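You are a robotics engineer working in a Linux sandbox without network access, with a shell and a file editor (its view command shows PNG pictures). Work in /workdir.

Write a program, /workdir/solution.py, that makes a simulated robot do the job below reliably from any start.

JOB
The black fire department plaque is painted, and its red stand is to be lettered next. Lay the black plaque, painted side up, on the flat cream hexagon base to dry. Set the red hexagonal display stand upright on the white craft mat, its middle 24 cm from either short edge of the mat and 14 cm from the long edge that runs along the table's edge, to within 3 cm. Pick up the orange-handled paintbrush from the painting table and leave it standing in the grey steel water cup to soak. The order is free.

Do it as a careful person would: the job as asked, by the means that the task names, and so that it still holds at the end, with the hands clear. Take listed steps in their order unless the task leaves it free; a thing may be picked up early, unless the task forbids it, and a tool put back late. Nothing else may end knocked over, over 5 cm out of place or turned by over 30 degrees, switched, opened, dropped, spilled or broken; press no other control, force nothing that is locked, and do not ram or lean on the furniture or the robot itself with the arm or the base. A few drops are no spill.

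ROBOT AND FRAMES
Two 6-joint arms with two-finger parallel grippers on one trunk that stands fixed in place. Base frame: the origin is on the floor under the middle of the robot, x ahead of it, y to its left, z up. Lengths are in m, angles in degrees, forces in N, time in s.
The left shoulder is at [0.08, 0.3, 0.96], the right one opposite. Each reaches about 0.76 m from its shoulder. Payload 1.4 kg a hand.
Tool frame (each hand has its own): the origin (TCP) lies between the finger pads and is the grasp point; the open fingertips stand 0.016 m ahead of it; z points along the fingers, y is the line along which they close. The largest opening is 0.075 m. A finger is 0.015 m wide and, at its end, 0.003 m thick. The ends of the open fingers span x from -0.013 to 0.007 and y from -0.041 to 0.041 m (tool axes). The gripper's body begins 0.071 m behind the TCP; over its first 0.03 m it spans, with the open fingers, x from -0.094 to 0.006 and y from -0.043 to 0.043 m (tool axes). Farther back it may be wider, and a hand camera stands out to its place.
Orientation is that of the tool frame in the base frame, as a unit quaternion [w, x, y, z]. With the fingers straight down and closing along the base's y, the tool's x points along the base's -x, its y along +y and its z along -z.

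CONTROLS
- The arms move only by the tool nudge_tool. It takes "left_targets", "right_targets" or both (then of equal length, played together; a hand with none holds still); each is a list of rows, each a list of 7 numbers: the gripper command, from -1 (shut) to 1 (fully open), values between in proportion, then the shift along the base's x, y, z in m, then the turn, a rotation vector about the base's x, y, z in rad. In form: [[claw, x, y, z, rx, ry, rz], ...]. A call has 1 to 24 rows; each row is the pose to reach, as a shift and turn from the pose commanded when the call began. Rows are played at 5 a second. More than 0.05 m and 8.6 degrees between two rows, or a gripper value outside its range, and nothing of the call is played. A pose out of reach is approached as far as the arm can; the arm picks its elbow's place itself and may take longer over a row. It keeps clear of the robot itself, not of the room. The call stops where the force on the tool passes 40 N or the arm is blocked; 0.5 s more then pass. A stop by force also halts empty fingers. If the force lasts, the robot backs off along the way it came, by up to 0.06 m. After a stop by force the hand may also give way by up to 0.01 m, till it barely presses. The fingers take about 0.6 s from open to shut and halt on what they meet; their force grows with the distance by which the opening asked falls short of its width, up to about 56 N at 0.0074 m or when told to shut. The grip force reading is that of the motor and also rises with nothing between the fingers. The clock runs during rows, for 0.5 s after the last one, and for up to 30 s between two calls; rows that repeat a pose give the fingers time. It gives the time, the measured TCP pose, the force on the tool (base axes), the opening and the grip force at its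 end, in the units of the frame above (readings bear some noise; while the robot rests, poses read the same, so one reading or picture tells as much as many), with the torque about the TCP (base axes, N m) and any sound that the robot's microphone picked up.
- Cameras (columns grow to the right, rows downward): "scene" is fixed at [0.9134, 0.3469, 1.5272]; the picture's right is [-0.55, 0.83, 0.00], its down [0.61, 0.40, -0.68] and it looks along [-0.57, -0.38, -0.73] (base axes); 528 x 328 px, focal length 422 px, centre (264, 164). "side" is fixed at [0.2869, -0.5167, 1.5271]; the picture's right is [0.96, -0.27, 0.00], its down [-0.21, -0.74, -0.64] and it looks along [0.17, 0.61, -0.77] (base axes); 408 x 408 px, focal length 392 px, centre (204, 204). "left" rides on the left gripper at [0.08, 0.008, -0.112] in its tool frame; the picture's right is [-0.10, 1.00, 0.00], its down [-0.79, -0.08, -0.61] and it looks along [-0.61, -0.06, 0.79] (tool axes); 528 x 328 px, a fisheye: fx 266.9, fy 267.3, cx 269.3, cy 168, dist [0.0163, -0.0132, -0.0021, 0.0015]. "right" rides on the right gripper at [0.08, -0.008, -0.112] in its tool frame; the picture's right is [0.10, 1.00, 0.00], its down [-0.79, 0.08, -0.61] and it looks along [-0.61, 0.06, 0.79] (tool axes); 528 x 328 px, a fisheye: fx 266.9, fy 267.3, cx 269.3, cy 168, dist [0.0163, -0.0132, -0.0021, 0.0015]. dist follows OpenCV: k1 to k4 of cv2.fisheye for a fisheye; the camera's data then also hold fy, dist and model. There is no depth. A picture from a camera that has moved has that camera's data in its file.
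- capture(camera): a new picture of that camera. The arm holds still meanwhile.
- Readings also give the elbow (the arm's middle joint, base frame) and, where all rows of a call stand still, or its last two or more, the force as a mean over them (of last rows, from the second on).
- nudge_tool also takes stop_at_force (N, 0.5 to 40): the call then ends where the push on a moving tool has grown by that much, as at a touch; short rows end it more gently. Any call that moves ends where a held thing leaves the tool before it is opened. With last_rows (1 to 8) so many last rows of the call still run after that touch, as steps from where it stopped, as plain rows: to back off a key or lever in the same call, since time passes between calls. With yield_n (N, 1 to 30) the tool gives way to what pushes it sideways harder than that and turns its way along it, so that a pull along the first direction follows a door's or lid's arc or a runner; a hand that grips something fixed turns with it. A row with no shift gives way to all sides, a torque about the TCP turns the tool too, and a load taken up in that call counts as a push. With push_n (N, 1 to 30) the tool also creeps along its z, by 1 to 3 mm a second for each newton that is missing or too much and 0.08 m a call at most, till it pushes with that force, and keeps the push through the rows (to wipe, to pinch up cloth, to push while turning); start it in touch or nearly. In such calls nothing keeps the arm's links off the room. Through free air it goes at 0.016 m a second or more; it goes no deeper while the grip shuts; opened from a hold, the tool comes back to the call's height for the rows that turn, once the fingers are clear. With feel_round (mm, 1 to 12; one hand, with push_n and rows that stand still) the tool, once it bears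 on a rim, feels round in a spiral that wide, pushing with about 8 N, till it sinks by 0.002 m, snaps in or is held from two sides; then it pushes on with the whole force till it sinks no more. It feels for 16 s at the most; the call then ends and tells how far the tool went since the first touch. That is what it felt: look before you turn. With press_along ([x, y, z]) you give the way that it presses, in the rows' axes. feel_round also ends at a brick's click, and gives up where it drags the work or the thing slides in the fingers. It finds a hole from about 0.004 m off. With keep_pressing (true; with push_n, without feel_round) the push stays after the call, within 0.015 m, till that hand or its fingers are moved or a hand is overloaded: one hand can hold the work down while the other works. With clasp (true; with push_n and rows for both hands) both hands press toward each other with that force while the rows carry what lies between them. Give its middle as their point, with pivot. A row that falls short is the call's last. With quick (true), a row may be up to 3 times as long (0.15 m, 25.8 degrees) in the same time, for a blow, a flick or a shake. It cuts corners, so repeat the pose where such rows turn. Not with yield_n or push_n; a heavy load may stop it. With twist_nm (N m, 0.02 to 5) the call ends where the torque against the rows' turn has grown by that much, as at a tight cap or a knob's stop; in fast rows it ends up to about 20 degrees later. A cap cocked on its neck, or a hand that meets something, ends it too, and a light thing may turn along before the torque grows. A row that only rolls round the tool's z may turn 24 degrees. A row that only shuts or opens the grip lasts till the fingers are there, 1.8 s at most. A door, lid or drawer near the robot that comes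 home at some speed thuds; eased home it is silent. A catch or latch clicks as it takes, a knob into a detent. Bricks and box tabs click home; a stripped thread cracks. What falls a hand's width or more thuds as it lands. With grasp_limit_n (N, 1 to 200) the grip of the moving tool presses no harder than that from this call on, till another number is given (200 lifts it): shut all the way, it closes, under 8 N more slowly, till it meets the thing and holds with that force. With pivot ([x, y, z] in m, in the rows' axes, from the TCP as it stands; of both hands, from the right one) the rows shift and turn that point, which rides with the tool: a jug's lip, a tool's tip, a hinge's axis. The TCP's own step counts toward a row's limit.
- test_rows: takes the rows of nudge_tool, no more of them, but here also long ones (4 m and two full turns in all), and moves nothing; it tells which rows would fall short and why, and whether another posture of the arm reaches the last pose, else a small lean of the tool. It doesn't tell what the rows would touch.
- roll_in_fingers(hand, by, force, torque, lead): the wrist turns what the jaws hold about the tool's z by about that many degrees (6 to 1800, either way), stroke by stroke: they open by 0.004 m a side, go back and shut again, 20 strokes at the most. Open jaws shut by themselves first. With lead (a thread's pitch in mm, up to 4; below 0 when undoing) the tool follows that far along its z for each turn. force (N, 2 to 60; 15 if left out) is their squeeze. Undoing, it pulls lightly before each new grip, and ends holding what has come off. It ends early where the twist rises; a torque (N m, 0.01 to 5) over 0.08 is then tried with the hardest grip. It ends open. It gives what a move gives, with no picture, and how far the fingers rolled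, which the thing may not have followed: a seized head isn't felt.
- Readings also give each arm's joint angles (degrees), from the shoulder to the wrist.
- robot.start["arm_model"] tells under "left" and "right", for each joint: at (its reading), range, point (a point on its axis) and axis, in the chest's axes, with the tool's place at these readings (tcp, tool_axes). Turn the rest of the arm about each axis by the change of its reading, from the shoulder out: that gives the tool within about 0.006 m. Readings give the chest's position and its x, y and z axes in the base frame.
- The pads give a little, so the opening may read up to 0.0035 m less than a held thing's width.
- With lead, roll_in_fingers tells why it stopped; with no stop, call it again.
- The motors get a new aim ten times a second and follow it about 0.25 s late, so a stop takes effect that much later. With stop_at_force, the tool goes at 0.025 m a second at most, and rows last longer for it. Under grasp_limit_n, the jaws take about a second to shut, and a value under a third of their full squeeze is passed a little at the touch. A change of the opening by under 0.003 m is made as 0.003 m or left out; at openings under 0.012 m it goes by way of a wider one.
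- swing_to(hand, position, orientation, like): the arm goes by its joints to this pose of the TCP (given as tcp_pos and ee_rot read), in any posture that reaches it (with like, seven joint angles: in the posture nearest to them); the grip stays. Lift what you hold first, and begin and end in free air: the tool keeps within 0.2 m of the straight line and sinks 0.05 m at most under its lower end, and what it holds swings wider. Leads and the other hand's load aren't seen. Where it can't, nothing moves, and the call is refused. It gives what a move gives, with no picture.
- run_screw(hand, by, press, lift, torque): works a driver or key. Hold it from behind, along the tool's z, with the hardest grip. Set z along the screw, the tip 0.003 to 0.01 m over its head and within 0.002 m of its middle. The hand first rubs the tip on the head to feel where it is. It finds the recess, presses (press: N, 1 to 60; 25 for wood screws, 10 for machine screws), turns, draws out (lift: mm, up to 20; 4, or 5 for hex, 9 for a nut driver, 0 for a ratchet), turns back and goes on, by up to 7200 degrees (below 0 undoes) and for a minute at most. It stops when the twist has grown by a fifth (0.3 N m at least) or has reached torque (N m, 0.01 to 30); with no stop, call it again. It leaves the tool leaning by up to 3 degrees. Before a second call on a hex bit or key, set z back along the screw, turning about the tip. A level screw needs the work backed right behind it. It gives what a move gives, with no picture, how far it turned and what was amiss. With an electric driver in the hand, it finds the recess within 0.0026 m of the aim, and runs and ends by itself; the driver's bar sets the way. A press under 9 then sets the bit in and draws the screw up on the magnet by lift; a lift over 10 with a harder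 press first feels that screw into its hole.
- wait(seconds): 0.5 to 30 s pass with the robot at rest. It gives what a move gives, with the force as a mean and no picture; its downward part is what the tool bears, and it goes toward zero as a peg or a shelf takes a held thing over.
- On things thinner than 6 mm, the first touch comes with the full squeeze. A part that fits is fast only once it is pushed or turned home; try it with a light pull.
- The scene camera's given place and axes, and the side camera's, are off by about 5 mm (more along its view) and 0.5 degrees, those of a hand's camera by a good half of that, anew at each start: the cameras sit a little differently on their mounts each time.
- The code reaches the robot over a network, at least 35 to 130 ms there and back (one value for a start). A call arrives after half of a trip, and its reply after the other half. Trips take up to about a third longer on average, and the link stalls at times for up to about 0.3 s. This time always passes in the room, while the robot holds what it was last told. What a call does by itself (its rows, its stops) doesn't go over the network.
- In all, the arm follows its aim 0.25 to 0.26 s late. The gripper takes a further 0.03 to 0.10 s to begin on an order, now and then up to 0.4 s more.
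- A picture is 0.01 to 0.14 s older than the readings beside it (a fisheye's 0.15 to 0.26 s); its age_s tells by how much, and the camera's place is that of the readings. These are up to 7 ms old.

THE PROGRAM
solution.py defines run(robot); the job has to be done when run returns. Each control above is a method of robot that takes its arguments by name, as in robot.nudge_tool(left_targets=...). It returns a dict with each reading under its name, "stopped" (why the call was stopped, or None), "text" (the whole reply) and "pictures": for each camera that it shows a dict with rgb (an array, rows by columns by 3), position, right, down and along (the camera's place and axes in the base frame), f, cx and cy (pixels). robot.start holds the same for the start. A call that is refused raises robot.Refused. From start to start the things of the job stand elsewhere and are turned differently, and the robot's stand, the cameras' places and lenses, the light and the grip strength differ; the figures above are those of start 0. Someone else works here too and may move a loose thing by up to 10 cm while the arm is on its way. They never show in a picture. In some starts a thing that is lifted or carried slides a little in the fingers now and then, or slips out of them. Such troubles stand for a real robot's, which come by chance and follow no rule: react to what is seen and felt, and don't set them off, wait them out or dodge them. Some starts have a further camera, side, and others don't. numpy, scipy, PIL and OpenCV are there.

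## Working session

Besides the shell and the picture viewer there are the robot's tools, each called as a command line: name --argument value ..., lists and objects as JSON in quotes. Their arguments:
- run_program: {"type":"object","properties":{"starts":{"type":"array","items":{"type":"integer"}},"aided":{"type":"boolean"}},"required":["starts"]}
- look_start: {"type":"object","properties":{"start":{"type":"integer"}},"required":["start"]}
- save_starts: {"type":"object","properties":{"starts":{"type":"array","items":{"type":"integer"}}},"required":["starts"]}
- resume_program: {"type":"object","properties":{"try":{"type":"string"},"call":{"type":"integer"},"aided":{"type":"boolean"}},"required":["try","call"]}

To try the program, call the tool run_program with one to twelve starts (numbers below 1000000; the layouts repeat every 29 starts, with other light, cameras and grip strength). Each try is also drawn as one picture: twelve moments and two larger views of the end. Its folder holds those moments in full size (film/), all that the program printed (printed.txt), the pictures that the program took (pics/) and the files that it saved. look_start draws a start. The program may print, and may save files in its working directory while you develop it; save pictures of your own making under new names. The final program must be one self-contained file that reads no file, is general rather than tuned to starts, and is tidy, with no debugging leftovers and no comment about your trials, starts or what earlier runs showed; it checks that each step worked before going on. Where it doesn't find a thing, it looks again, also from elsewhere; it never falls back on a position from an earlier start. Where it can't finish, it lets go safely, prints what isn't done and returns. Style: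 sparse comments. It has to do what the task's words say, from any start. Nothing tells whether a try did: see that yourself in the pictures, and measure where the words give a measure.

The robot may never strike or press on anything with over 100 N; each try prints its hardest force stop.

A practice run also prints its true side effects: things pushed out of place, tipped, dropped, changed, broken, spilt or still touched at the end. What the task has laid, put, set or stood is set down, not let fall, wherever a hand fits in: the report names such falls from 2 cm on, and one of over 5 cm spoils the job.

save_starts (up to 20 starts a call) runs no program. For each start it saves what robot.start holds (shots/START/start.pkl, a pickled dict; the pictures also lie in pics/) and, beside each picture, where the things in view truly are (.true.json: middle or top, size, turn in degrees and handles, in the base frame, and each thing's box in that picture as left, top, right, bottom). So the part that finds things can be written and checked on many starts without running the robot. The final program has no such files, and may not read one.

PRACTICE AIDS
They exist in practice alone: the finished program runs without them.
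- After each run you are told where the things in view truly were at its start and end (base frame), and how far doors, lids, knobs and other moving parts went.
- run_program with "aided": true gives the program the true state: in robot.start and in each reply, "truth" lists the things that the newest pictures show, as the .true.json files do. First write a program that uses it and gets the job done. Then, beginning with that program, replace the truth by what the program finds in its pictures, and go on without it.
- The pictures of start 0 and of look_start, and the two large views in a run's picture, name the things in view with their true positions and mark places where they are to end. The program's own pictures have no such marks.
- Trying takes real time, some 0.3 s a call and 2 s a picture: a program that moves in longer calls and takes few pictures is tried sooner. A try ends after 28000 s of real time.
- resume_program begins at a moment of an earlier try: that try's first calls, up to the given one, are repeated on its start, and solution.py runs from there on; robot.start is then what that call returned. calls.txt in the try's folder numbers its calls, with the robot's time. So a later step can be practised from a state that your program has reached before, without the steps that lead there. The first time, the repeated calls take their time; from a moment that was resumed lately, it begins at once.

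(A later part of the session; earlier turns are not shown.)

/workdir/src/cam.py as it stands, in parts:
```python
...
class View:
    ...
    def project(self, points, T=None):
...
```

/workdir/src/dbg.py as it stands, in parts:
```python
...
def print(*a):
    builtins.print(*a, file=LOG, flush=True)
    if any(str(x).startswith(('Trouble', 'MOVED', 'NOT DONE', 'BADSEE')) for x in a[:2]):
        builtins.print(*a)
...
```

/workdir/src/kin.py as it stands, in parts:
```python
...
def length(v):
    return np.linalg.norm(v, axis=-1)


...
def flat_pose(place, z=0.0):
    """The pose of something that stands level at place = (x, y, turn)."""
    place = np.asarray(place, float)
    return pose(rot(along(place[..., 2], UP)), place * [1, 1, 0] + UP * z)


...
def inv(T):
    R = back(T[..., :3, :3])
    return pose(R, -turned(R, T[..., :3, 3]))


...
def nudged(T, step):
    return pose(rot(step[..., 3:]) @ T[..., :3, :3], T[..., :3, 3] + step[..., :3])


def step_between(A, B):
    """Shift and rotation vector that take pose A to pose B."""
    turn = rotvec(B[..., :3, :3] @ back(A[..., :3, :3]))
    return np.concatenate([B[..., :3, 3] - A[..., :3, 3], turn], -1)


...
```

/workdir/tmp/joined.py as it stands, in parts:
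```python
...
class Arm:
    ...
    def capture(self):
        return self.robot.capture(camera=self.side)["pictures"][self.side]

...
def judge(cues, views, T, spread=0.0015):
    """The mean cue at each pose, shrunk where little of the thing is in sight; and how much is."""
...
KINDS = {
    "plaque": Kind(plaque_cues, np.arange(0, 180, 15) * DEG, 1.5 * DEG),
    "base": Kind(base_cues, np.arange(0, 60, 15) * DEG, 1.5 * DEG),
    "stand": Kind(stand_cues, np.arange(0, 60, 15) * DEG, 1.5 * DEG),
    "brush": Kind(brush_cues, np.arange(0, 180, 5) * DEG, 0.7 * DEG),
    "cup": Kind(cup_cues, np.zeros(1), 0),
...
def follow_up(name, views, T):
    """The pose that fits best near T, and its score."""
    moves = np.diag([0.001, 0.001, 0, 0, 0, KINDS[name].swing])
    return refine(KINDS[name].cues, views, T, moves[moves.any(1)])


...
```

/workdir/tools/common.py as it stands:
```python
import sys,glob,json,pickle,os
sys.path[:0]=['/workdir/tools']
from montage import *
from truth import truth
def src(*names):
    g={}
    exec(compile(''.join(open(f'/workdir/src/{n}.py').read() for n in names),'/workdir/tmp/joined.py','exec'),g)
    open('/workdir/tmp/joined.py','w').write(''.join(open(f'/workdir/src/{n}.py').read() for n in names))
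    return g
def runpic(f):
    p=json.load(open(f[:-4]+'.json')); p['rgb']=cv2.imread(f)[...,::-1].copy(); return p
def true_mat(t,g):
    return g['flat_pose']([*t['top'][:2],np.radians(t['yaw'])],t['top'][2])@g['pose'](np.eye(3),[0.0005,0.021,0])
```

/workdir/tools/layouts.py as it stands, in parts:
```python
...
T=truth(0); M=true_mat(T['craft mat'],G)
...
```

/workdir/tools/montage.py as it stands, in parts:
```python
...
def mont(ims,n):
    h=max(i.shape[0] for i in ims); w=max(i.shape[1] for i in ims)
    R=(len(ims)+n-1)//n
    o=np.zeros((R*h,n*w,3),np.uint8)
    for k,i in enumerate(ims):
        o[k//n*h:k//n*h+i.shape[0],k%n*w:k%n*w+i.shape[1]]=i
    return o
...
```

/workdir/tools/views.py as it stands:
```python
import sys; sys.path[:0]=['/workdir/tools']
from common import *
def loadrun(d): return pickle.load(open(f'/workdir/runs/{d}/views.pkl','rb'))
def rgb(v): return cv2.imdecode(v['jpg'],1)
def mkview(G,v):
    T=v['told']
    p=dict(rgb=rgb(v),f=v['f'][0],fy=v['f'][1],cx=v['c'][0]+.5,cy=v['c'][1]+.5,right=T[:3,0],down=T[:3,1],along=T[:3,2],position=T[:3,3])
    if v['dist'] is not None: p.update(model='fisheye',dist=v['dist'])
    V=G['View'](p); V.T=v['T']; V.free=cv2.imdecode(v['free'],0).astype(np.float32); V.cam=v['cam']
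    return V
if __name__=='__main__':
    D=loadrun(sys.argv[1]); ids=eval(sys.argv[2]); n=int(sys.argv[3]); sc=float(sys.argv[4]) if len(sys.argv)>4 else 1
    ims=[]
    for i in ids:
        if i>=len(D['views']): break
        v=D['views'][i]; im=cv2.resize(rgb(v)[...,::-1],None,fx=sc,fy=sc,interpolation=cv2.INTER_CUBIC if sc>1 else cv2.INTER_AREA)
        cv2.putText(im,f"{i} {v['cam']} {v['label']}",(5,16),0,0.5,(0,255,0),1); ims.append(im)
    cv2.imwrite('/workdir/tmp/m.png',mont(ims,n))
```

```bash
cd /workdir; python tools/summ.py 010; sed -n '/PLAN plaque/,/PLAN brush/p' runs/010_start10/log.txt | grep -v -e ' down ' | cut -c1-150 | head -90
```

```text
010_start7 pla 0.40/0.32/3 bas 0.17/0.14/2 sta 0.33/0.11/3 bru 0.40/0.33/3 cup 0.43/0.27/6 | | z -1 0 0 -7 -2 1
      [51 66s] spot base v22/3 0.17 (true 0.17 other 0.14) err [-1.8  0.5 -0.  -2. ] UNSEEN 
010_start9 pla 0.46/0.32/3 bas 0.26/0.14/2 sta 0.33/0.12/4 bru 0.48/0.40/5 cup 0.46/0.26/5 | | z 0 2 -1 -1 -2 0
010_start10 pla 0.31/0.33/11 bas 0.21/0.13/1 sta 0.34/0.12/4 bru 0.40/0.33/11 cup 0.37/0.35/4 | | z 0 -0 -0 0 0 1 0 -1 -0
      BADSEE [43 55s] spot plaque v18/1 0.37 (true 0.00 other 0.30) err [ 7.4  8.6 -0.  -0.7]  
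      Trouble: the plaque is not where it was
      BADSEE [62 74s] spot plaque v27/1 0.36 (true 0.34 other 0.25) err [ 7.4  8.6 -0.  -0.3]  
      Trouble: the plaque is not where it was
      Trouble: the left arm was stopped: stopped in row 5 (left hand): the held thing left the tool; the commanded pose is now the measured one
      MOVED plaque during plaque 95 [-21.2 -22.6  -2.    0.    0. ]
      MOVED plaque during plaque 105 [79.9 38.9 -1.   0.   0. ]
      Trouble: the plaque is not where it was
010_start11 pla 0.50/0.27/2 bas 0.30/0.13/1 sta 0.39/0.13/3 bru 0.42/0.39/7 cup 0.41/0.30/3 | brr3.13 stl1.72 | z -0 0 1 0 -2 0 0 4
      MOVED brush during brush 100 [-132.2  -77.1   24.     0.     0. ]
010_start12 pla 0.32/0.31/3 bas 0.14/0.28/148 sta 0.31/0.14/3 bru 0.41/0.36/3 cup 0.25/0.26/4 | | z 1 5 1 -1 -2 1 -0 -6 -2 5
      MOVED plaque during plaque 37 [57.3 43.1  1.   0.   0. ]
      Trouble: the plaque is not where it was
      [61 78s] INHAND plaque v27 0.40 seen-true [-11.8  -3.8 -23.8] exp-true [-14.   -1.3 -23.8] tilt true 3.0 seen 0.9 exp 0.9
      BADSEE [65 81s] spot base v30/3 0.28 (true 0.15 other 0.28) err [   6.  -148.    -0.    14.3]  
      [68 87s] INHAND plaque v31 0.33 seen-true [14.9  2.   6.6] exp-true [ 7.6 -2.5  6.9] tilt true 6.0 seen 1.8 exp 1.8
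      [72 90s] spot base v34/3 0.14 (true 0.00 other 0.18) err [   3.9 -142.5   -0.    11.7] UNSEEN 
      MOVED brush during brush 159 [-158.4   41.    30.     0.     0. ]
010_start13 pla 0.39/0.29/3 bas 0.27/0.16/3 sta 0.33/0.13/2 bru 0.43/0.39/3 cup 0.28/0.28/7 | | z 1 0 0 1 -1 1
[32 42s] PLAN plaque 0.08 left lean -10 A to [ 37.4 112.1  14. ]
[34 47s] look#16 l placed 300/453 innov [-0.5  0.7 -0.6  0.1 -0.   0.2] res [-0.2  0.3 -0.3  0.  -0.   0.1]
[34 47s] spot plaque v16/1 0.53 (true 0.53 other 0.30) err [-0.1 -1.1 -0.   0.2]  
[36 48s] look#17 l placed 278/387 innov [-0.1  1.2  0.8  0.  -0.4  0.1] res [-0.3  0.7  0.3 -0.  -0.2  0.1]
[36 48s] spot plaque v17/1 0.48 (true 0.48 other 0.19) err [-1.2 -1.2 -0.   0.2]  
[42 55s] at goal [ 0.4 -0.4  0.1  0.2 -0.2 -0. ]
[43 55s] look#18 l placed 248/344 innov [-1.   0.5 -0.6 -0.1  0.3  0.2] res [-0.3  0.4 -0.2  0.   0.1  0.1]
BADSEE [43 55s] spot plaque v18/1 0.37 (true 0.00 other 0.30) err [ 7.4  8.6 -0.  -0.7]  
Trouble: the plaque is not where it was
[46 60s] look#19 l placed 345/501 innov [ 1.1 -1.  -0.6  0.1  0.  -0.3] res [ 0.7 -0.6 -0.4  0.1  0.1 -0.2]
[48 60s] spot plaque v21/3 0.49 (true 0.49 other 0.18) err [-0.3  0.  -0.  -0. ]  
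[50 62s] look#22 l placed 305/431 innov [ 0.1 -0.7  0.8 -0.3  0.2 -0.2] res [ 0.2 -0.3  0.5 -0.2  0.2 -0.1]
[52 62s] spot base v24/3 0.21 (true 0.21 other 0.09) err [ 0.7  0.1 -0.  -0. ]  
[52 62s] PLAN plaque 0.08 left lean -10 A to [ 37.7 112.7  14. ]
[54 67s] look#25 l placed 320/453 innov [-0.4  0.4 -0.2  0.1 -0.   0.2] res [-0.2  0.2 -0.2  0.   0.   0.1]
[54 67s] spot plaque v25/1 0.53 (true 0.53 other 0.21) err [-0.  -1.1 -0.   0.2]  
[56 68s] look#26 l placed 277/387 innov [-0.3  0.6 -0.5  0.  -0.   0.1] res [-0.2  0.4 -0.4  0.  -0.   0.1]
[56 68s] spot plaque v26/1 0.48 (true 0.48 other 0.28) err [-0.3 -1.3 -0.   0.2]  
[61 74s] at goal [ 0.6  0.6 -0.1  0.1 -0.3  0.1]
[62 74s] look#27 l placed 249/347 innov [-0.4  0.3 -0.4  0.1  0.1  0.1] res [-0.2  0.3 -0.3  0.1  0.1  0.1]
BADSEE [62 74s] spot plaque v27/1 0.36 (true 0.34 other 0.25) err [ 7.4  8.6 -0.  -0.3]  
Trouble: the plaque is not where it was
[65 79s] look#28 l placed 337/501 innov [ 0.8 -0.7 -0.5  0.1 -0.  -0.2] res [ 0.5 -0.6 -0.4  0.1  0.  -0.2]
[67 79s] spot plaque v30/3 0.47 (true 0.47 other 0.17) err [-0.2 -0.3 -0.   0.2]  
[69 82s] look#31 l placed 306/428 innov [ 0.1 -0.8  1.5 -0.2  0.2 -0.2] res [ 0.2 -0.5  1.2 -0.1  0.1 -0.1]
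[71 82s] spot base v33/3 0.26 (true 0.26 other 0.08) err [ 0.4 -0.1 -0.  -0. ]  
[71 82s] PLAN plaque 0.08 left lean -10 A to [ 37.4 112.5  14. ]
[73 86s] look#34 l placed 314/454 innov [-0.4  0.3 -0.3  0.1 -0.   0.2] res [-0.3  0.2 -0.2  0.  -0.   0.1]
[73 86s] spot plaque v34/1 0.53 (true 0.53 other 0.31) err [ 0.  -1.1 -0.  -0.3]  
[75 88s] look#35 l placed 255/391 innov [-0.2  1.1 -0.5 -0.   0.   0.2] res [-0.3  0.8 -0.4 -0.   0.   0.2]
[75 88s] spot plaque v35/1 0.47 (true 0.47 other 0.20) err [-0.3 -1.7 -0.  -0.3]  
[81 94s] at goal [ 0.3  0.3 -0.5  0.1 -0.   0.1]
[82 94s] look#36 l placed 245/339 innov [-0.3 -0.   0.1 -0.   0.1  0. ] res [-0.1  0.1  0.   0.   0.1  0. ]
[82 94s] spot plaque v36/1 0.34 (true 0.34 other 0.18) err [ 3.6  3.5 -0.   3. ]  
[83 96s] opening 60.1
[84 99s] send l 5 [-2.   1.4 -4.5  0.3  0.5  0.2] [-2.3, 1.0, -0.7] stopped in row 5 (left hand): the held thing left the tool; the commanded pose is 
Trouble: the left arm was stopped: stopped in row 5 (left hand): the held thing left the tool; the commanded pose is now the measured one
[91 107s] send l 3 [ 8.2 -1.2 12.9  0.2 -1.8 -0.3] [0.5, -0.9, 4.3] None {}
MOVED plaque during plaque 95 [-21.2 -22.6  -2.    0.    0. ]
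      truth: plaque now [ -6.2 -18.2  52.    2.    0. ] was [15.1  4.5 54.   2.   0. ]
[95 113s] look#37 l placed 335/506 innov [ 0.7 -0.9 -0.5  0.1 -0.  -0.2] res [ 0.5 -0.8 -0.4  0.1 -0.  -0.2]
[97 113s] spot plaque v39/3 0.42 (true 0.42 other 0.18) err [ 0.5 -1.2 -0.   0.5]  
[99 116s] look#40 l placed 326/434 innov [-0.  -0.8  1.1 -0.1  0.1 -0.2] res [ 0.1 -0.6  0.8 -0.1  0.1 -0.2]
[101 116s] spot base v42/3 0.25 (true 0.25 other 0.10) err [ 0.4 -0.1 -0.  -0. ]  
[101 116s] PLAN plaque 0.09 left lean -10 A to [ 37.4 112.5  14. ]
[103 120s] look#43 l placed 324/452 innov [ 0.   0.2 -0.1  0.  -0.   0.2] res [-0.   0.1 -0.1  0.  -0.   0.1]
[103 120s] spot plaque v43/1 0.50 (true 0.50 other 0.23) err [ 0.1 -1.4 -0.  -0.2]  
MOVED plaque during plaque 105 [79.9 38.9 -1.   0.   0. ]
      truth: plaque now [73.7 20.7 51.   2.   0. ] was [ -6.2 -18.2  52.    2.    0. ]
[105 122s] look#44 l placed 301/413 innov [-0.2  0.6 -0.1  0.1  0.   0.2] res [-0.1  0.4 -0.1  0.1  0.   0.2]
[105 122s] spot plaque v44/1 0.31 (true 0.31 other 0.15) err [ -7.1  -2.1  -0.  -88.2]  
Trouble: the plaque is not where it was
[108 127s] look#45 l placed 309/457 innov [ 0.3 -0.6 -0.4  0.1 -0.1 -0.2] res [ 0.2 -0.5 -0.3  0.1 -0.1 -0.1]
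[110 127s] spot plaque v47/3 0.52 (true 0.52 other 0.18) err [ 0.1 -0.3 -0.   0.5]  
[112 130s] look#48 l placed 301/433 innov [ 0.5 -0.3  1.1 -0.3  0.3 -0.3] res [ 0.6 -0.1  0.9 -0.2  0.3 -0.2]
[114 130s] spot base v50/3 0.26 (true 0.26 other 0.10) err [ 0.4 -0.1 -0.  -0. ]  
[114 130s] PLAN plaque 0.07 left lean -10 A to [ 37.4 112.6  14. ]
[116 134s] look#51 l placed 287/431 innov [-0.4  0.8 -1.1  0.1 -0.1  0.2] res [-0.3  0.5 -0.8  0.1 -0.1  0.2]
[116 134s] spot plaque v51/1 0.54 (true 0.54 other 0.33) err [ 0.3 -1.3 -0.  -0. ]  
[118 136s] look#52 l placed 278/378 innov [-0.5  0.8 -0.6 -0.   0.1  0.1] res [-0.3  0.6 -0.5 -0.   0.1  0.1]
[118 136s] spot plaque v52/1 0.52 (true 0.52 other 0.29) err [ 0.7 -1.  -0.  -0.2]  
[123 142s] at goal [ 0.1 -0.   0.1 -0.   0.1 -0. ]
[124 142s] look#53 l placed 251/343 innov [-0.6 -0.1 -0.4  0.   0.2  0. ] res [-0.4  0.  -0.3  0.   0.1  0. ]
[124 142s] spot plaque v53/1 0.39 (true 0.39 other 0.20) err [ 0.6 -0.9 -0.   0.5]  
[125 144s] opening 60.1
[126 146s] opening 60.1
[126 146s] PLAN plaque 0.01 left lean -10 B to [ 37.4 112.6  14. ]
[127 148s] opening 60.1
      truth: plaque now [ 39.8 109.8  50.   44.    1. ] was [73.7 20.7 51.   2.   0. ]
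[128 148s] look#54 l placed 269/403 innov [ 1.4 -1.1 -0.4 -0.2  0.  -0.2] res [ 0.9 -0.8 -0.4 -0.1  0.1 -0.1]
[128 148s] INHAND plaque v54 0.47 seen-true [0.4 0.3 0.6] exp-true [0.  0.6 0.6] tilt true 1.0 seen 0.7 exp 0.7
[128 148s] watch right 0.73
[130 152s] look#55 r placed 358/564 innov [ 2.  -2.9  0.4 -0.2 -0.3 -0.2] res [ 0.7 -1.4  0.4 -0.  -0.1 -0.1]
[132 152s] spot base v57/3 0.27 (true 0.27 other 0.13) err [-0.3 -0.3 -0.  -0.8]  
[138 162s] at goal [ 0.   0.   0.  -0.1 -0.   0.1]
[138 162s] opening 60.1
      truth: plaque now [ 38.4 115.5  50.   16.    0. ] was [ 39.8 109.8  50.   44.    1. ]
      truth: base now [ 39.8 116.9 -89.    7.    0. ] was [ 37.  112.6 -89.    7.    0. ]
[144 171s] look#58 l placed 325/426 innov [ 0.4  0.1  0.4 -0.4  0.5 -0.3] res [ 0.6  0.3  0.4 -0.3  0.4 -0.3]
[146 171s] spot plaque v60/3 0.49 (true 0.49 other 0.24) err [ 0.9  0.5 -0.   1.1]  
[148 174s] look#61 l placed 204/248 innov [-0.2 -0.2 -1.4  0.4  0.1  0.2] res [-0.5 -0.6 -1.2  0.3  0.1  0.1]
[150 174s] spot brush v63/3 0.48 (true 0.48 other 0.33) err [ 0.4 -0.2  0.5 -0.6]  
        marks [ 64.6 -64.6]
[152 177s] look#64 l NOT 55/80 innov [-1.5  0.3 -0.5  0.2  0.5 -0.1] res [-1.5  0.3 -0.5  0.2  0.5 -0.1]
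[154 177s] spot cup v66/3 0.37 (true 0.37 other 0.26) err [ 3.6  1.3 -0.   0. ]  
[154 177s] PLAN brush 0.32 left lean -10 B to [ 343.8 -118.    88.4]
```

```bash
cd /workdir; sed -n '/PLAN plaque/,/PLAN brush/p' runs/010_start12/log.txt | grep -v -e ' down ' -e look# | cut -c1-150 | head -60; python tools/views.py 010_start10 "[16,17,18,19,25,26,27,34,35,36,37,38]" 4 0.9
```

```text
[32 43s] PLAN plaque 0.77 left lean 30 A to [134.5  85.3  14. ]
[35 51s] spot plaque v16/1 0.55 (true 0.55 other 0.19) err [ 2.  -0.6 -0.  -0.3]  
MOVED plaque during plaque 37 [57.3 43.1  1.   0.   0. ]
      truth: plaque now [116.9 -63.4 -48.    2.    0. ] was [  59.6 -106.6  -49.     2.     0. ]
[37 52s] spot plaque v17/1 0.46 (true 0.46 other 0.20) err [ 1.5  0.6 -0.  -1.2]  
Trouble: the plaque is not where it was
[42 57s] spot plaque v20/3 0.50 (true 0.50 other 0.25) err [-0.  -0.2 -0.  -0.5]  
[46 60s] spot base v23/3 0.37 (true 0.37 other 0.11) err [-0.8 -1.2 -0.  -2.3]  
[46 60s] PLAN plaque 0.73 left lean 30 A to [134.5  85.3  14. ]
[48 63s] spot plaque v24/1 0.48 (true 0.48 other 0.23) err [ 1.2 -0.9 -0.  -0.5]  
[50 64s] spot plaque v25/1 0.46 (true 0.46 other 0.29) err [ 0.9  0.2 -0.  -0.5]  
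[51 66s] send l 3 [-0.8 -1.3  4.2 -0.2 -0.2 -0.3] [-9.4, 7.7, 0.3] None {}
[56 71s] at goal [1.  0.2 1.  0.1 0.  0.1]
[57 71s] spot plaque v26/1 0.43 (true 0.43 other 0.27) err [ 0.5 -0.6 -0.  -0.5]  
[58 73s] send l 3 [ 4.8 -5.1 13.2 -1.  -1.5 -0.2] [-4.9, 5.0, 2.8] None {}
[58 73s] opening 59.9
[59 74s] opening 59.9
[59 74s] PLAN plaque 0.42 left lean 31 A to [134.5  85.3  14. ]
[60 78s] send l 12 [-2.4 -0.2 -5.9  0.3  0.9  0.1] [11.0, -5.3, -0.1] None {}
[60 78s] opening 59.9
      truth: plaque now [147.3  84.4 -70.   62.    3. ] was [116.9 -63.4 -48.    2.    0. ]
[61 78s] INHAND plaque v27 0.40 seen-true [-11.8  -3.8 -23.8] exp-true [-14.   -1.3 -23.8] tilt true 3.0 seen 0.9 exp 0.9
[61 78s] watch right 0.55
      truth: plaque now [124.7  77.3 -70.   34.    1. ] was [147.3  84.4 -70.   62.    3. ]
BADSEE [65 81s] spot base v30/3 0.28 (true 0.15 other 0.28) err [   6.  -148.    -0.    14.3]  
[66 85s] PLAN plaque 0.09 left lean 31 A to [141.2 -61.5  14. ]
[67 87s] send l 10 [ -5.5   5.3 -12.1   0.9   1.5  -0.4] [-5.8, 5.0, -2.5] None {}
[67 87s] opening 59.9
      truth: plaque now [125.4 -59.2 -70.   24.    6. ] was [124.7  77.3 -70.   34.    1. ]
[68 87s] INHAND plaque v31 0.33 seen-true [14.9  2.   6.6] exp-true [ 7.6 -2.5  6.9] tilt true 6.0 seen 1.8 exp 1.8
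[68 87s] watch right 0.53
      truth: plaque now [134.6 -58.5 -70.   33.    8. ] was [125.4 -59.2 -70.   24.    6. ]
[72 90s] spot base v34/3 0.14 (true 0.00 other 0.18) err [   3.9 -142.5   -0.    11.7] UNSEEN 
[76 97s] at goal [-0.1 -0.3  4.7  0.1 -0.2 -0.1]
[76 97s] opening 59.9
      truth: plaque now [133.1 -61.3 -75.    2.    0. ] was [134.6 -58.5 -70.   33.    8. ]
[84 104s] spot plaque v37/3 0.46 (true 0.46 other 0.20) err [-0.4 -0.8 -0.  -0. ]  
[88 106s] spot base v40/3 0.36 (true 0.36 other 0.10) err [-0.8 -1.6 -0.  -2.3]  
[92 109s] spot base v43/3 0.28 (true 0.28 other 0.10) err [-1.2 -0.1 -0.   1. ]  
[92 109s] PLAN plaque 0.76 left lean 35 A to [134.1  86.3  14. ]
[94 112s] spot plaque v44/1 0.40 (true 0.40 other 0.30) err [ 0.6 -2.8 -0.  -0.7]  
[96 114s] spot plaque v45/1 0.41 (true 0.41 other 0.27) err [ 1.2 -2.2 -0.   0.3]  
[101 119s] at goal [-1.3 -0.1  0.8 -0.1  0.1  0.4]
[102 119s] spot plaque v46/1 0.32 (true 0.32 other 0.31) err [ 0.3 -1.6 -0.  -0. ]  
[103 122s] opening 60.1
[104 123s] opening 60.1
[104 123s] PLAN plaque 0.01 left lean 35 A to [134.1  86.3  14. ]
[105 126s] opening 60.1
      truth: plaque now [133.9  82.2 -60.   50.    0. ] was [133.1 -61.3 -75.    2.    0. ]
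[106 126s] INHAND plaque v47 0.39 seen-true [-0.2  0.8 -0.6] exp-true [-0.3  1.  -0.6] tilt true 0.0 seen 0.0 exp 0.0
[106 126s] watch right 0.55
[110 129s] spot base v50/3 0.31 (true 0.31 other 0.19) err [-2.3 -2.1 -0.  -0.7]  
[117 139s] send l 2 [ 2.4 -3.1 14.3 -0.7 -0.7 -0.4] [-1.4, 0.1, 3.7] None {}
[117 139s] at goal [ 4.5  1.3 -0.6  0.4 -1.2 -0.2]
[117 139s] opening 60.1
[118 141s] send l 3 [ 2.9 -3.2 14.2 -0.8 -0.9 -0.4] [0.0, 0.7, 2.7] None {}
[119 142s] send l 3 [ 3.4 -3.5 13.2 -0.7 -1.2 -0.3] [-3.6, 1.7, 2.2] None {}
      truth: plaque now [138.8  87.2 -61.   16.    0. ] was [133.9  82.2 -60.   50.    0. ]
[125 147s] spot plaque v53/3 0.49 (true 0.49 other 0.29) err [-0.  -0.4 -0.  -0.2]  
[130 154s] spot brush v56/3 0.48 (true 0.48 other 0.31) err [-0.8 -1.6  0.5 -0.6]  
```

View /workdir/tmp/m.png

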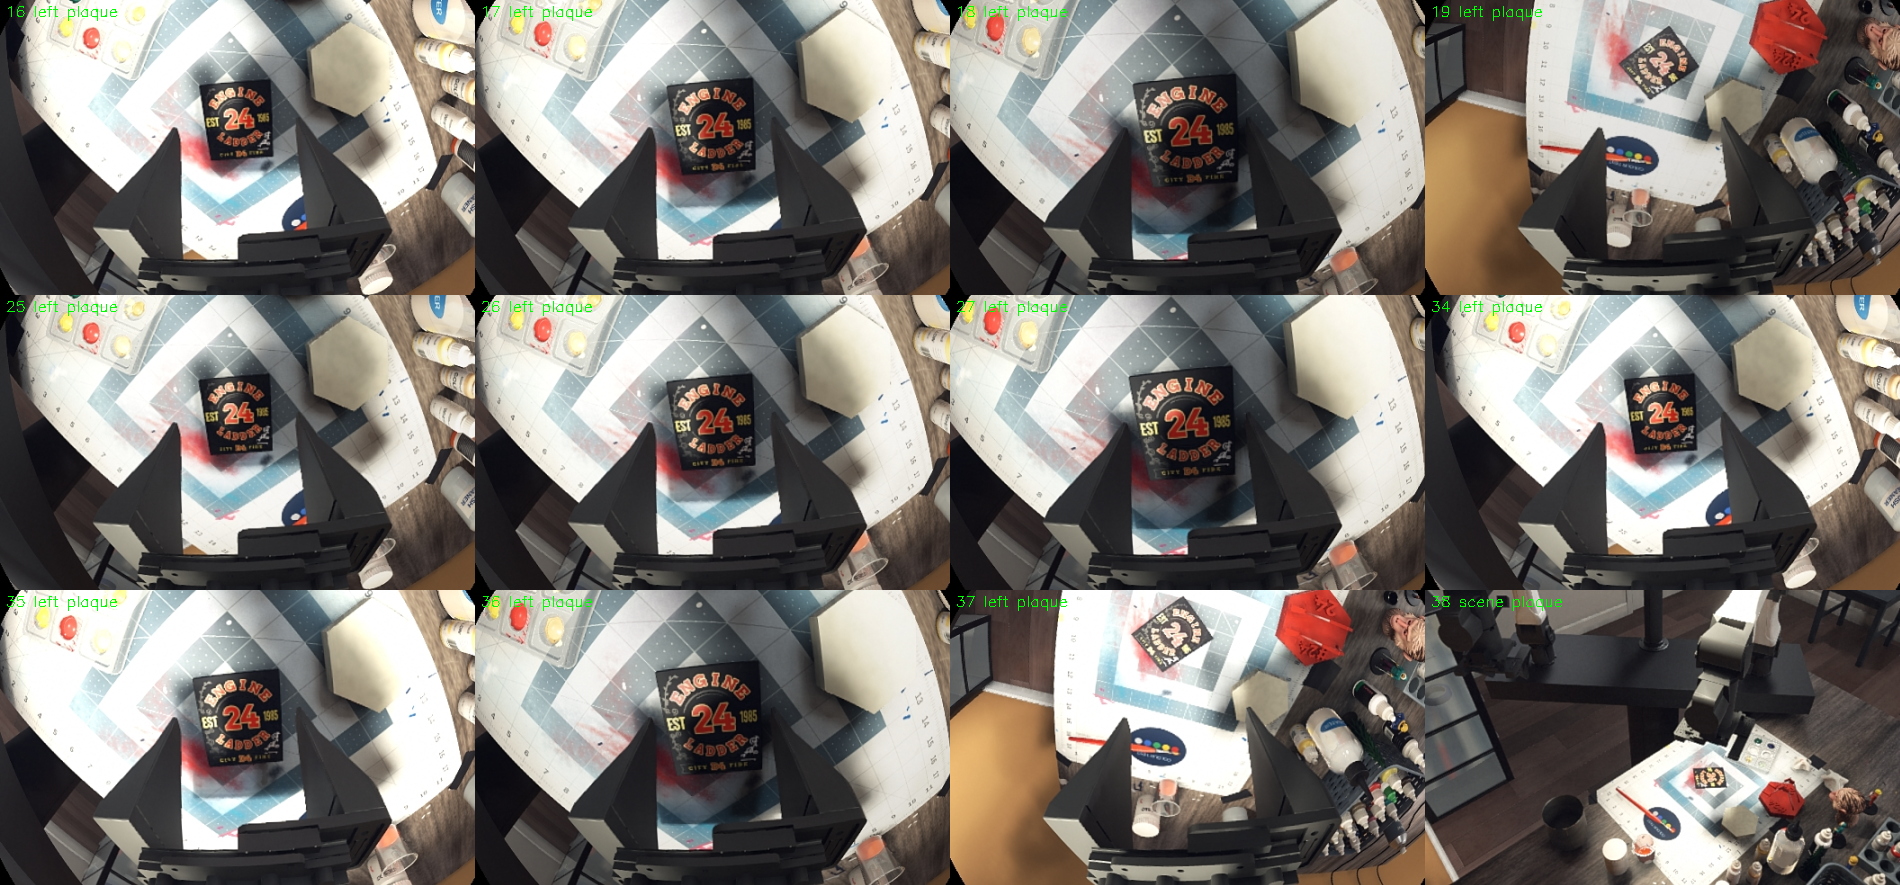

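```bash
cd /workdir; grep -n -e '^\[\(5[89]\|6[0-9]\|7[0-6]\) ' runs/010_start12/log.txt | cut -c1-160; sed -n 56,78p runs/010_start12/calls.txt | cut -c1-200; cat > tmp/t2.py <<'E'
import sys; sys.path[:0]=['/workdir/tools']
from views import *
G=src('kin','cam','mat','arm','see'); globals().update({k:v for k,v in G.items() if not k.startswith('__')})
np.set_printoptions(precision=1,suppress=True,linewidth=200)
import glob
for d in sorted(glob.glob('/workdir/runs/0[01][09]_*')):
    d=d.split('/')[-1]; D=loadrun(d); out=[]
    for i,v in enumerate(D['views']):
        if v['dist'] is None: continue
        cam=v['T']; tool=cam@inv(nudged(v['mount'],v['errors'][10:]))
        s=step_between(v['tool'],tool)
        if length(s[:3])>0.002: out.append(f"{i}{v['cam'][0]} {s[:3]*1e3} q{np.degrees(v['q'])}")
    print(d,len(out)); print(*out,sep='\n')
E
python tmp/t2.py
```

```text
46:[58 73s] send l 3 [ 4.8 -5.1 13.2 -1.  -1.5 -0.2] [-4.9, 5.0, 2.8] None {}
47:[58 73s] opening 59.9
48:[59 74s] opening 59.9
49:[59 74s] PLAN plaque 0.42 left lean 31 A to [134.5  85.3  14. ]
50:[60 78s] send l 12 [-2.4 -0.2 -5.9  0.3  0.9  0.1] [11.0, -5.3, -0.1] None {}
51:[60 78s] opening 59.9
53:[61 78s] look#27 l placed 102/148 innov [10.7  1.1 20.6  1.7 -4.5  0.2] res [10.2  1.4 20.3  1.7 -4.5  0.2]
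54:[61 78s] INHAND plaque v27 0.40 seen-true [-11.8  -3.8 -23.8] exp-true [-14.   -1.3 -23.8] tilt true 3.0 seen 0.9 exp 0.9
55:[61 78s] watch right 0.55
57:[63 81s] look#28 r placed 414/565 innov [ 0.5 -2.   0.7  0.1 -0.2 -0.2] res [ 0.  -1.6  0.3  0.1 -0.1 -0.1]
59:[66 85s] PLAN plaque 0.09 left lean 31 A to [141.2 -61.5  14. ]
60:[67 87s] send l 10 [ -5.5   5.3 -12.1   0.9   1.5  -0.4] [-5.8, 5.0, -2.5] None {}
61:[67 87s] opening 59.9
63:[68 87s] look#31 l placed 230/300 innov [-8.9  2.  -5.7  0.   1.7  0.1] res [-8.6  2.  -5.4  0.   1.7  0. ]
64:[68 87s] INHAND plaque v31 0.33 seen-true [14.9  2.   6.6] exp-true [ 7.6 -2.5  6.9] tilt true 6.0 seen 1.8 exp 1.8
65:[68 87s] watch right 0.53
67:[70 90s] look#32 r placed 464/759 innov [-0.2  1.   1.6  0.  -0.  -0.1] res [-0.3  0.4  0.8 -0.  -0.  -0.1]
68:[72 90s] spot base v34/3 0.14 (true 0.00 other 0.18) err [   3.9 -142.5   -0.    11.7] UNSEEN 
69:[75 96s] down -0.7 -0.4 5.7 lag -8.1 0
70:[76 97s] down -0.1 -0.3 4.7 lag 6.8 0
71:[76 97s] at goal [-0.1 -0.3  4.7  0.1 -0.2 -0.1]
72:[76 97s] opening 59.9
56 70.8 s nudge_tool
57 70.8 s capture
58 73.0 s nudge_tool
59 74.5 s nudge_tool
60 77.5 s nudge_tool
61 77.6 s capture
62 81.0 s nudge_tool
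63 81.0 s capture
64 81.1 s capture
65 81.2 s capture
66 84.7 s nudge_tool
67 87.2 s nudge_tool
68 87.3 s capture
69 90.3 s nudge_tool
70 90.3 s capture
71 90.5 s capture
72 90.5 s capture
73 93.6 s nudge_tool
74 95.0 s nudge_tool
75 95.9 s nudge_tool
76 96.9 s nudge_tool
77 98.2 s nudge_tool
78 99.4 s nudge_tool
009_start6 0

009_start8 0

010_start10 0

010_start11 0

010_start12 0

010_start13 0

010_start7 0

010_start9 0
```

```bash
cd /workdir; cat > tmp/t2.py <<'E'
import sys; sys.path[:0]=['/workdir/tools']
from views import *
G=src('kin','cam','mat','arm','see'); globals().update({k:v for k,v in G.items() if not k.startswith('__')})
np.set_printoptions(precision=1,suppress=True,linewidth=200)
import glob
SC=np.array([1e3]*3+[57.3]*3); A=[]
for d in sorted(glob.glob('/workdir/runs/0*')):
    d=d.split('/')[-1]
    if d<'007': continue
    D=loadrun(d); out=[]
    for i,v in enumerate(D['views']):
        if v['dist'] is None or not v['placed']: continue
        s=step_between(v['T'],v['fit'][0])*SC; A.append((length(s[:3]),length(s[3:])))
        if length(s[:3])>4 or length(s[3:])>.9: print(d,f"{i}{v['cam'][0]} {v['label']} {v['fit'][1]:.0f} {s} q{np.degrees(v['q'])} open {v['opening']}")
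print(len(A),np.percentile(A,[50,90,99],axis=0))
D=loadrun('010_start12')
for s in D['sends'][28:48]: print(s[0][0],s[4],np.degrees(s[1]),np.degrees(s[2]-s[1]),s[3])
E
python tmp/t2.py; ls runs/010_start12/pics | sed -n 50,64p; cat runs/010_start12/pics/$(ls runs/010_start12/pics | grep json | sed -n 30p) | head -c 900
```

```text
010_start12 27l plaque 102 [10.2  1.4 20.3  1.7 -4.5  0.2] q[26.1 71.5 31.8 52.  89.3  0.5] open 0.0599
010_start12 31l plaque 230 [-8.6  2.  -5.4  0.   1.7  0. ] q[40.8 60.1 55.4 41.6 96.5 12.8] open 0.0599
493 [[1.  0.2]
 [2.  0.4]
 [2.8 0.6]]
l 3 [ 42.8  61.3  62.5  38.  107.9  34.5] [ 0.1 -1.3 -0.3 -0.2  0.2 -0.2] [-4.9, 5.0, 2.8]
l 5 [ 42.8  57.2  60.3  43.2 107.5  34.5] [-0.   0.6  0.9 -0.9  0.2 -0.2] [-0.2, -0.7, -2.1]
l 12 [25.9 70.2 33.3 50.8 89.2  0.1] [ 0.1  1.  -1.   0.8 -0.   0.3] [11.0, -5.3, -0.1]
r 13 [ 25.3  25.1  74.7  50.5  79.7 -16. ] [-0.1 -0.6  0.8 -0.1  0.3  0.3] [-4.4, -2.4, -3.0]
r 13 [  0.3  -2.6 105.2  75.9  90.6   3.9] [ 0.2  0.5 -0.4 -0.4 -0.2 -0.3] [2.7, -0.7, 1.4]
l 10 [40.8 59.4 54.4 41.4 96.9 12.9] [-0.2  0.5  1.4 -0.2 -0.5 -0.4] [-5.8, 5.0, -2.5]
r 11 [ 17.1  -5.7 110.7  46.1  77.9 -19.5] [-0.2  0.2 -0.5  0.5  0.4  0.4] [0.8, 0.6, 1.0]
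r 11 [  0.3  -2.7 105.5  75.7  90.7   3.9] [ 0.4 -0.4  0.5 -0.5 -0.1 -0.2] [-3.0, 0.2, -1.7]
l 4 [41.1 57.2 61.4 35.7 94.7  9.5] [-0.2  1.2 -0.4  0.4  0.1  0.3] [4.6, -5.0, -1.4]
l 2 [41.1 57.3 62.1 34.3 95.1  9.5] [-0.2  0.6  0.6 -0.3 -0.3  0.1] [5.5, -2.9, -1.4]
l 2 [41.1 59.4 61.4 34.4 95.3  9.9] [-0.2 -1.2  0.8 -0.2 -0.2 -0.2] [-4.1, 3.2, 1.5]
l 3 [41.1 59.4 61.4 34.4 95.3  9.9] [-0.2 -1.1  0.7 -0.1 -0.1 -0.2] [-2.7, 3.2, 0.8]
l 3 [41.1 59.4 61.4 34.4 95.3  9.9] [-0.2 -0.5 -0.   0.2 -0.2 -0.1] [-3.5, 3.3, 0.2]
l 4 [41.1 56.7 59.3 38.1 95.3  9.9] [-0.2  1.3  0.3 -0.4 -0.1 -0.2] [0.8, -1.9, -2.0]
l 5 [41.5 50.2 61.9 42.9 95.5 10.2] [-0.2  0.8  0.1 -1.  -0.4 -0.4] [4.1, -2.7, -0.5]
l 6 [39.2 49.7 43.6 72.2 88.4 -3.4] [-0.   0.4  0.7 -0.4  0.   0.1] [6.8, -6.1, 0.9]
l 3 [39.2 49.1 48.  68.5 88.4 -3.4] [ 0.1  0.2 -0.1  0.2  0.   0.1] [4.8, -4.7, 1.5]
l 9 [30.2 53.6 44.1 70.  98.5 25.7] [ 0.2 -1.3  1.4 -0.8 -0.5 -0.6] [-3.1, 1.8, -0.2]
l 8 [41.2 46.  77.  28.  95.6  8.1] [-0.1  0.2 -0.8  1.   0.3  0.3] [-0.5, 0.2, -0.3]
l 4 [41.3 51.8 75.  23.5 94.7  7.3] [-0.1 -0.8  0.8  0.1 -0.   0.1] [-3.7, 2.8, 0.6]
047_left.png
048_scene.json
048_scene.png
049_side.json
049_side.png
051_left.json
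051_left.png
052_scene.json
052_scene.png
053_side.json
053_side.png
055_left.json
055_left.png
057_left.json
057_left.png
{"position": [1.5468, 0.7551, 1.7214], "right": [-0.5693, 0.8221, 0.0], "down": [0.4144, 0.287, -0.8636], "along": [-0.71, -0.4917, -0.5041], "f": 560.5, "cx": 204.0, "cy": 204.0, "age_s": 0.047}
```

```bash
cd /workdir; cat > solution.py <<'E'
def run(robot):
    def show(r):
        print(r.get("time_s"), r.get("left_tcp_pos"), r.get("left_joint angles"))
    show(robot.start)
    print([k for k in robot.start])
    for _ in range(14):
        show(robot.capture(camera="side"))
    for _ in range(6):
        show(robot.wait(seconds=0.5))
E
```

```text
(no output)
```

resume_program --try "010_start12" --call 60

```text
start 12: the program ran to its end; ended at 85 s after 20 calls; force stops 0; side effects: plaque is still touched; picture: runs/011_start12/film.png
truly, at the start (base frame, m): black plaque middle [0.392, -0.046, 0.764], turned -94.0 degrees; bare hexagon base middle [0.582, 0.037, 0.769], turned -132.0 degrees; red display stand middle [0.447, 0.237, 0.799], turned 125.0 degrees; craft mat top [0.41, 0.057, 0.762], turned -45.0 degrees; round brush middle [0.491, -0.137, 0.766], turned -115.0 degrees; steel water cup middle [0.603, -0.206, 0.805], turned -30.0 degrees; crumpled paper towel middle [0.354, 0.291, 0.772], its own corners [[0.37, 0.269, 0.77], [0.377, 0.302, 0.769], [0.335, 0.311, 0.764], [0.33, 0.281, 0.769]], 57% lying open; used paper towel middle [0.399, 0.355, 0.772], its own corners [[0.432, 0.347, 0.767], [0.404, 0.386, 0.773], [0.374, 0.373, 0.763], [0.389, 0.327, 0.766]], 71% lying open; monkey bust middle [0.498, 0.343, 0.806], turned -45.0 degrees; black bottle cap middle [0.462, 0.36, 0.766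], turned -45.0 degrees; rescue worker figure middle [0.467, 0.419, 0.792], turned -45.0 degrees; tape scrap middle [0.53, -0.237, 0.762], its own corners [[0.518, -0.255, 0.76], [0.551, -0.232, 0.762], [0.543, -0.22, 0.762], [0.51, -0.242, 0.76]], 100% lying open; explorer figure middle [0.555, 0.326, 0.791], turned -45.0 degrees; bottle cap middle [0.587, 0.281, 0.831], turned -129.0 degrees; paint palette middle [0.315, 0.174, 0.767], turned -24.0 degrees; thinner bottle middle [0.587, 0.281, 0.794], turned -129.0 degrees
truly, at the end (base frame, m): black plaque middle [0.568, 0.038, 0.797], turned -115.0 degrees; bare hexagon base middle [0.582, 0.037, 0.769], turned -132.0 degrees; red display stand middle [0.447, 0.237, 0.799], turned 125.0 degrees; craft mat top [0.41, 0.057, 0.762], turned -45.0 degrees; round brush middle [0.491, -0.137, 0.766], turned -115.0 degrees; steel water cup middle [0.603, -0.206, 0.805], turned -30.0 degrees; bottle cap middle [0.659, 0.103, 0.824], turned -65.0 degrees; white paint bottle middle [0.659, 0.103, 0.79], turned -65.0 degrees; rinse cup middle [0.622, -0.071, 0.786], turned 105.0 degrees; bottle cap middle [0.611, 0.162, 0.824], turned -133.0 degrees; yellow paint bottle middle [0.611, 0.162, 0.79], turned -133.0 degrees; bottle cap middle [0.661, 0.141, 0.824], turned -73.0 degrees; gold paint bottle middle [0.661, 0.141, 0.79], turned -73.0 degrees; orange craft paint bottle middle [0.723, 0.071, 0.809], turned -137.0 degrees; bottle cap middle [0.723, 0.071, 0.855], turned -137.0 degrees; water squeeze bottle middle [0.615, 0.203, 0.819], turned -100.0 degrees
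77.5 [0.5826, 0.0419, 0.8088] [26.0, 71.3, 0.0, 32.3, 51.7, 89.2, 0.4]
['stopped', 'text', 'time_s', 'left_tcp_pos', 'left_ee_rot', 'left_contact_force', 'left_wrist_torque', 'left_opening', 'left_gripper_force', 'left_joint angles', 'left_elbow', 'right_tcp_pos', 'right_ee_rot', 'right_contact_force', 'right_wrist_torque', 'right_opening', 'right_gripper_force', 'right_joint angles', 'right_elbow', "left joints allow a turn about the tool's z of", 'chest position', 'chest axes', 'pictures', 'arm_model']
None None None
None None None
None None None
None None None
None None None
None None None
None None None
None None None
None None None
None None None
None None None
None None None
None None None
None None None
79.4 [0.5807, 0.0428, 0.8058] [26.0, 71.3, 0.0, 32.8, 51.7, 89.2, 0.4]
80.5 [0.5807, 0.0429, 0.8058] [26.0, 71.3, 0.0, 32.8, 51.7, 89.2, 0.4]
81.5 [0.5807, 0.0429, 0.8058] [26.0, 71.3, 0.0, 32.8, 51.7, 89.2, 0.4]
82.6 [0.5807, 0.043, 0.8058] [26.0, 71.3, 0.0, 32.8, 51.6, 89.2, 0.4]
83.6 [0.5807, 0.043, 0.8058] [26.0, 71.3, 0.0, 32.8, 51.6, 89.2, 0.4]
84.7 [0.5807, 0.0431, 0.8058] [26.0, 71.3, 0.0, 32.9, 51.6, 89.2, 0.4]
```

```bash
cd /workdir; cat > tools/show.py <<'E'
import sys; sys.path[:0]=['/workdir/tools']
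from views import *
G=src('kin','cam','mat','arm','see'); globals().update({k:v for k,v in G.items() if not k.startswith('__')})
# show.py RUN:ids:name ...   crops round the thing, masks tinted, truth outlined
ims=[]
for a in sys.argv[2:]:
    d,ids,name=a.split(':'); D=loadrun(d)
    for i in eval(ids):
        v=D['views'][i]; V=mkview(G,v); t=v['truth'][name]; T=flat_pose(t[:3])
        im=V.rgb[...,::-1].copy(); im[V.free==0]=im[V.free==0]*0.6+[60,0,0]
        c=V.project([[t[0],t[1],t[3]]])[0]; k=length(V.eye-T[:3,3])/V.f[0]; h=0.17/k; s=190/h
        A=np.array([[s,0,190-s*c[0]],[0,s,190-s*c[1]]]); im=cv2.warpAffine(im,A,(380,380),flags=cv2.INTER_CUBIC).clip(0,255).astype(np.uint8)
        sc=judge(KINDS[name].cues,[V],follow_up(name,[V],T)[0][None])[0]
        cv2.putText(im,f"{d[4:]} {i} {v['cam']} {sc:.2f}",(5,16),0,0.55,(0,255,0),2); ims.append(im)
cv2.imwrite('/workdir/tmp/m.png',mont(ims,int(sys.argv[1])))
E
python tools/show.py 5 "010_start12:[28,29,30,32,33,34]:base" "010_start7:[20,21,22]:base" "010_start10:[22,23,24]:base" "009_start6:[13,14,15]:base"
```

```text
(no output)
```

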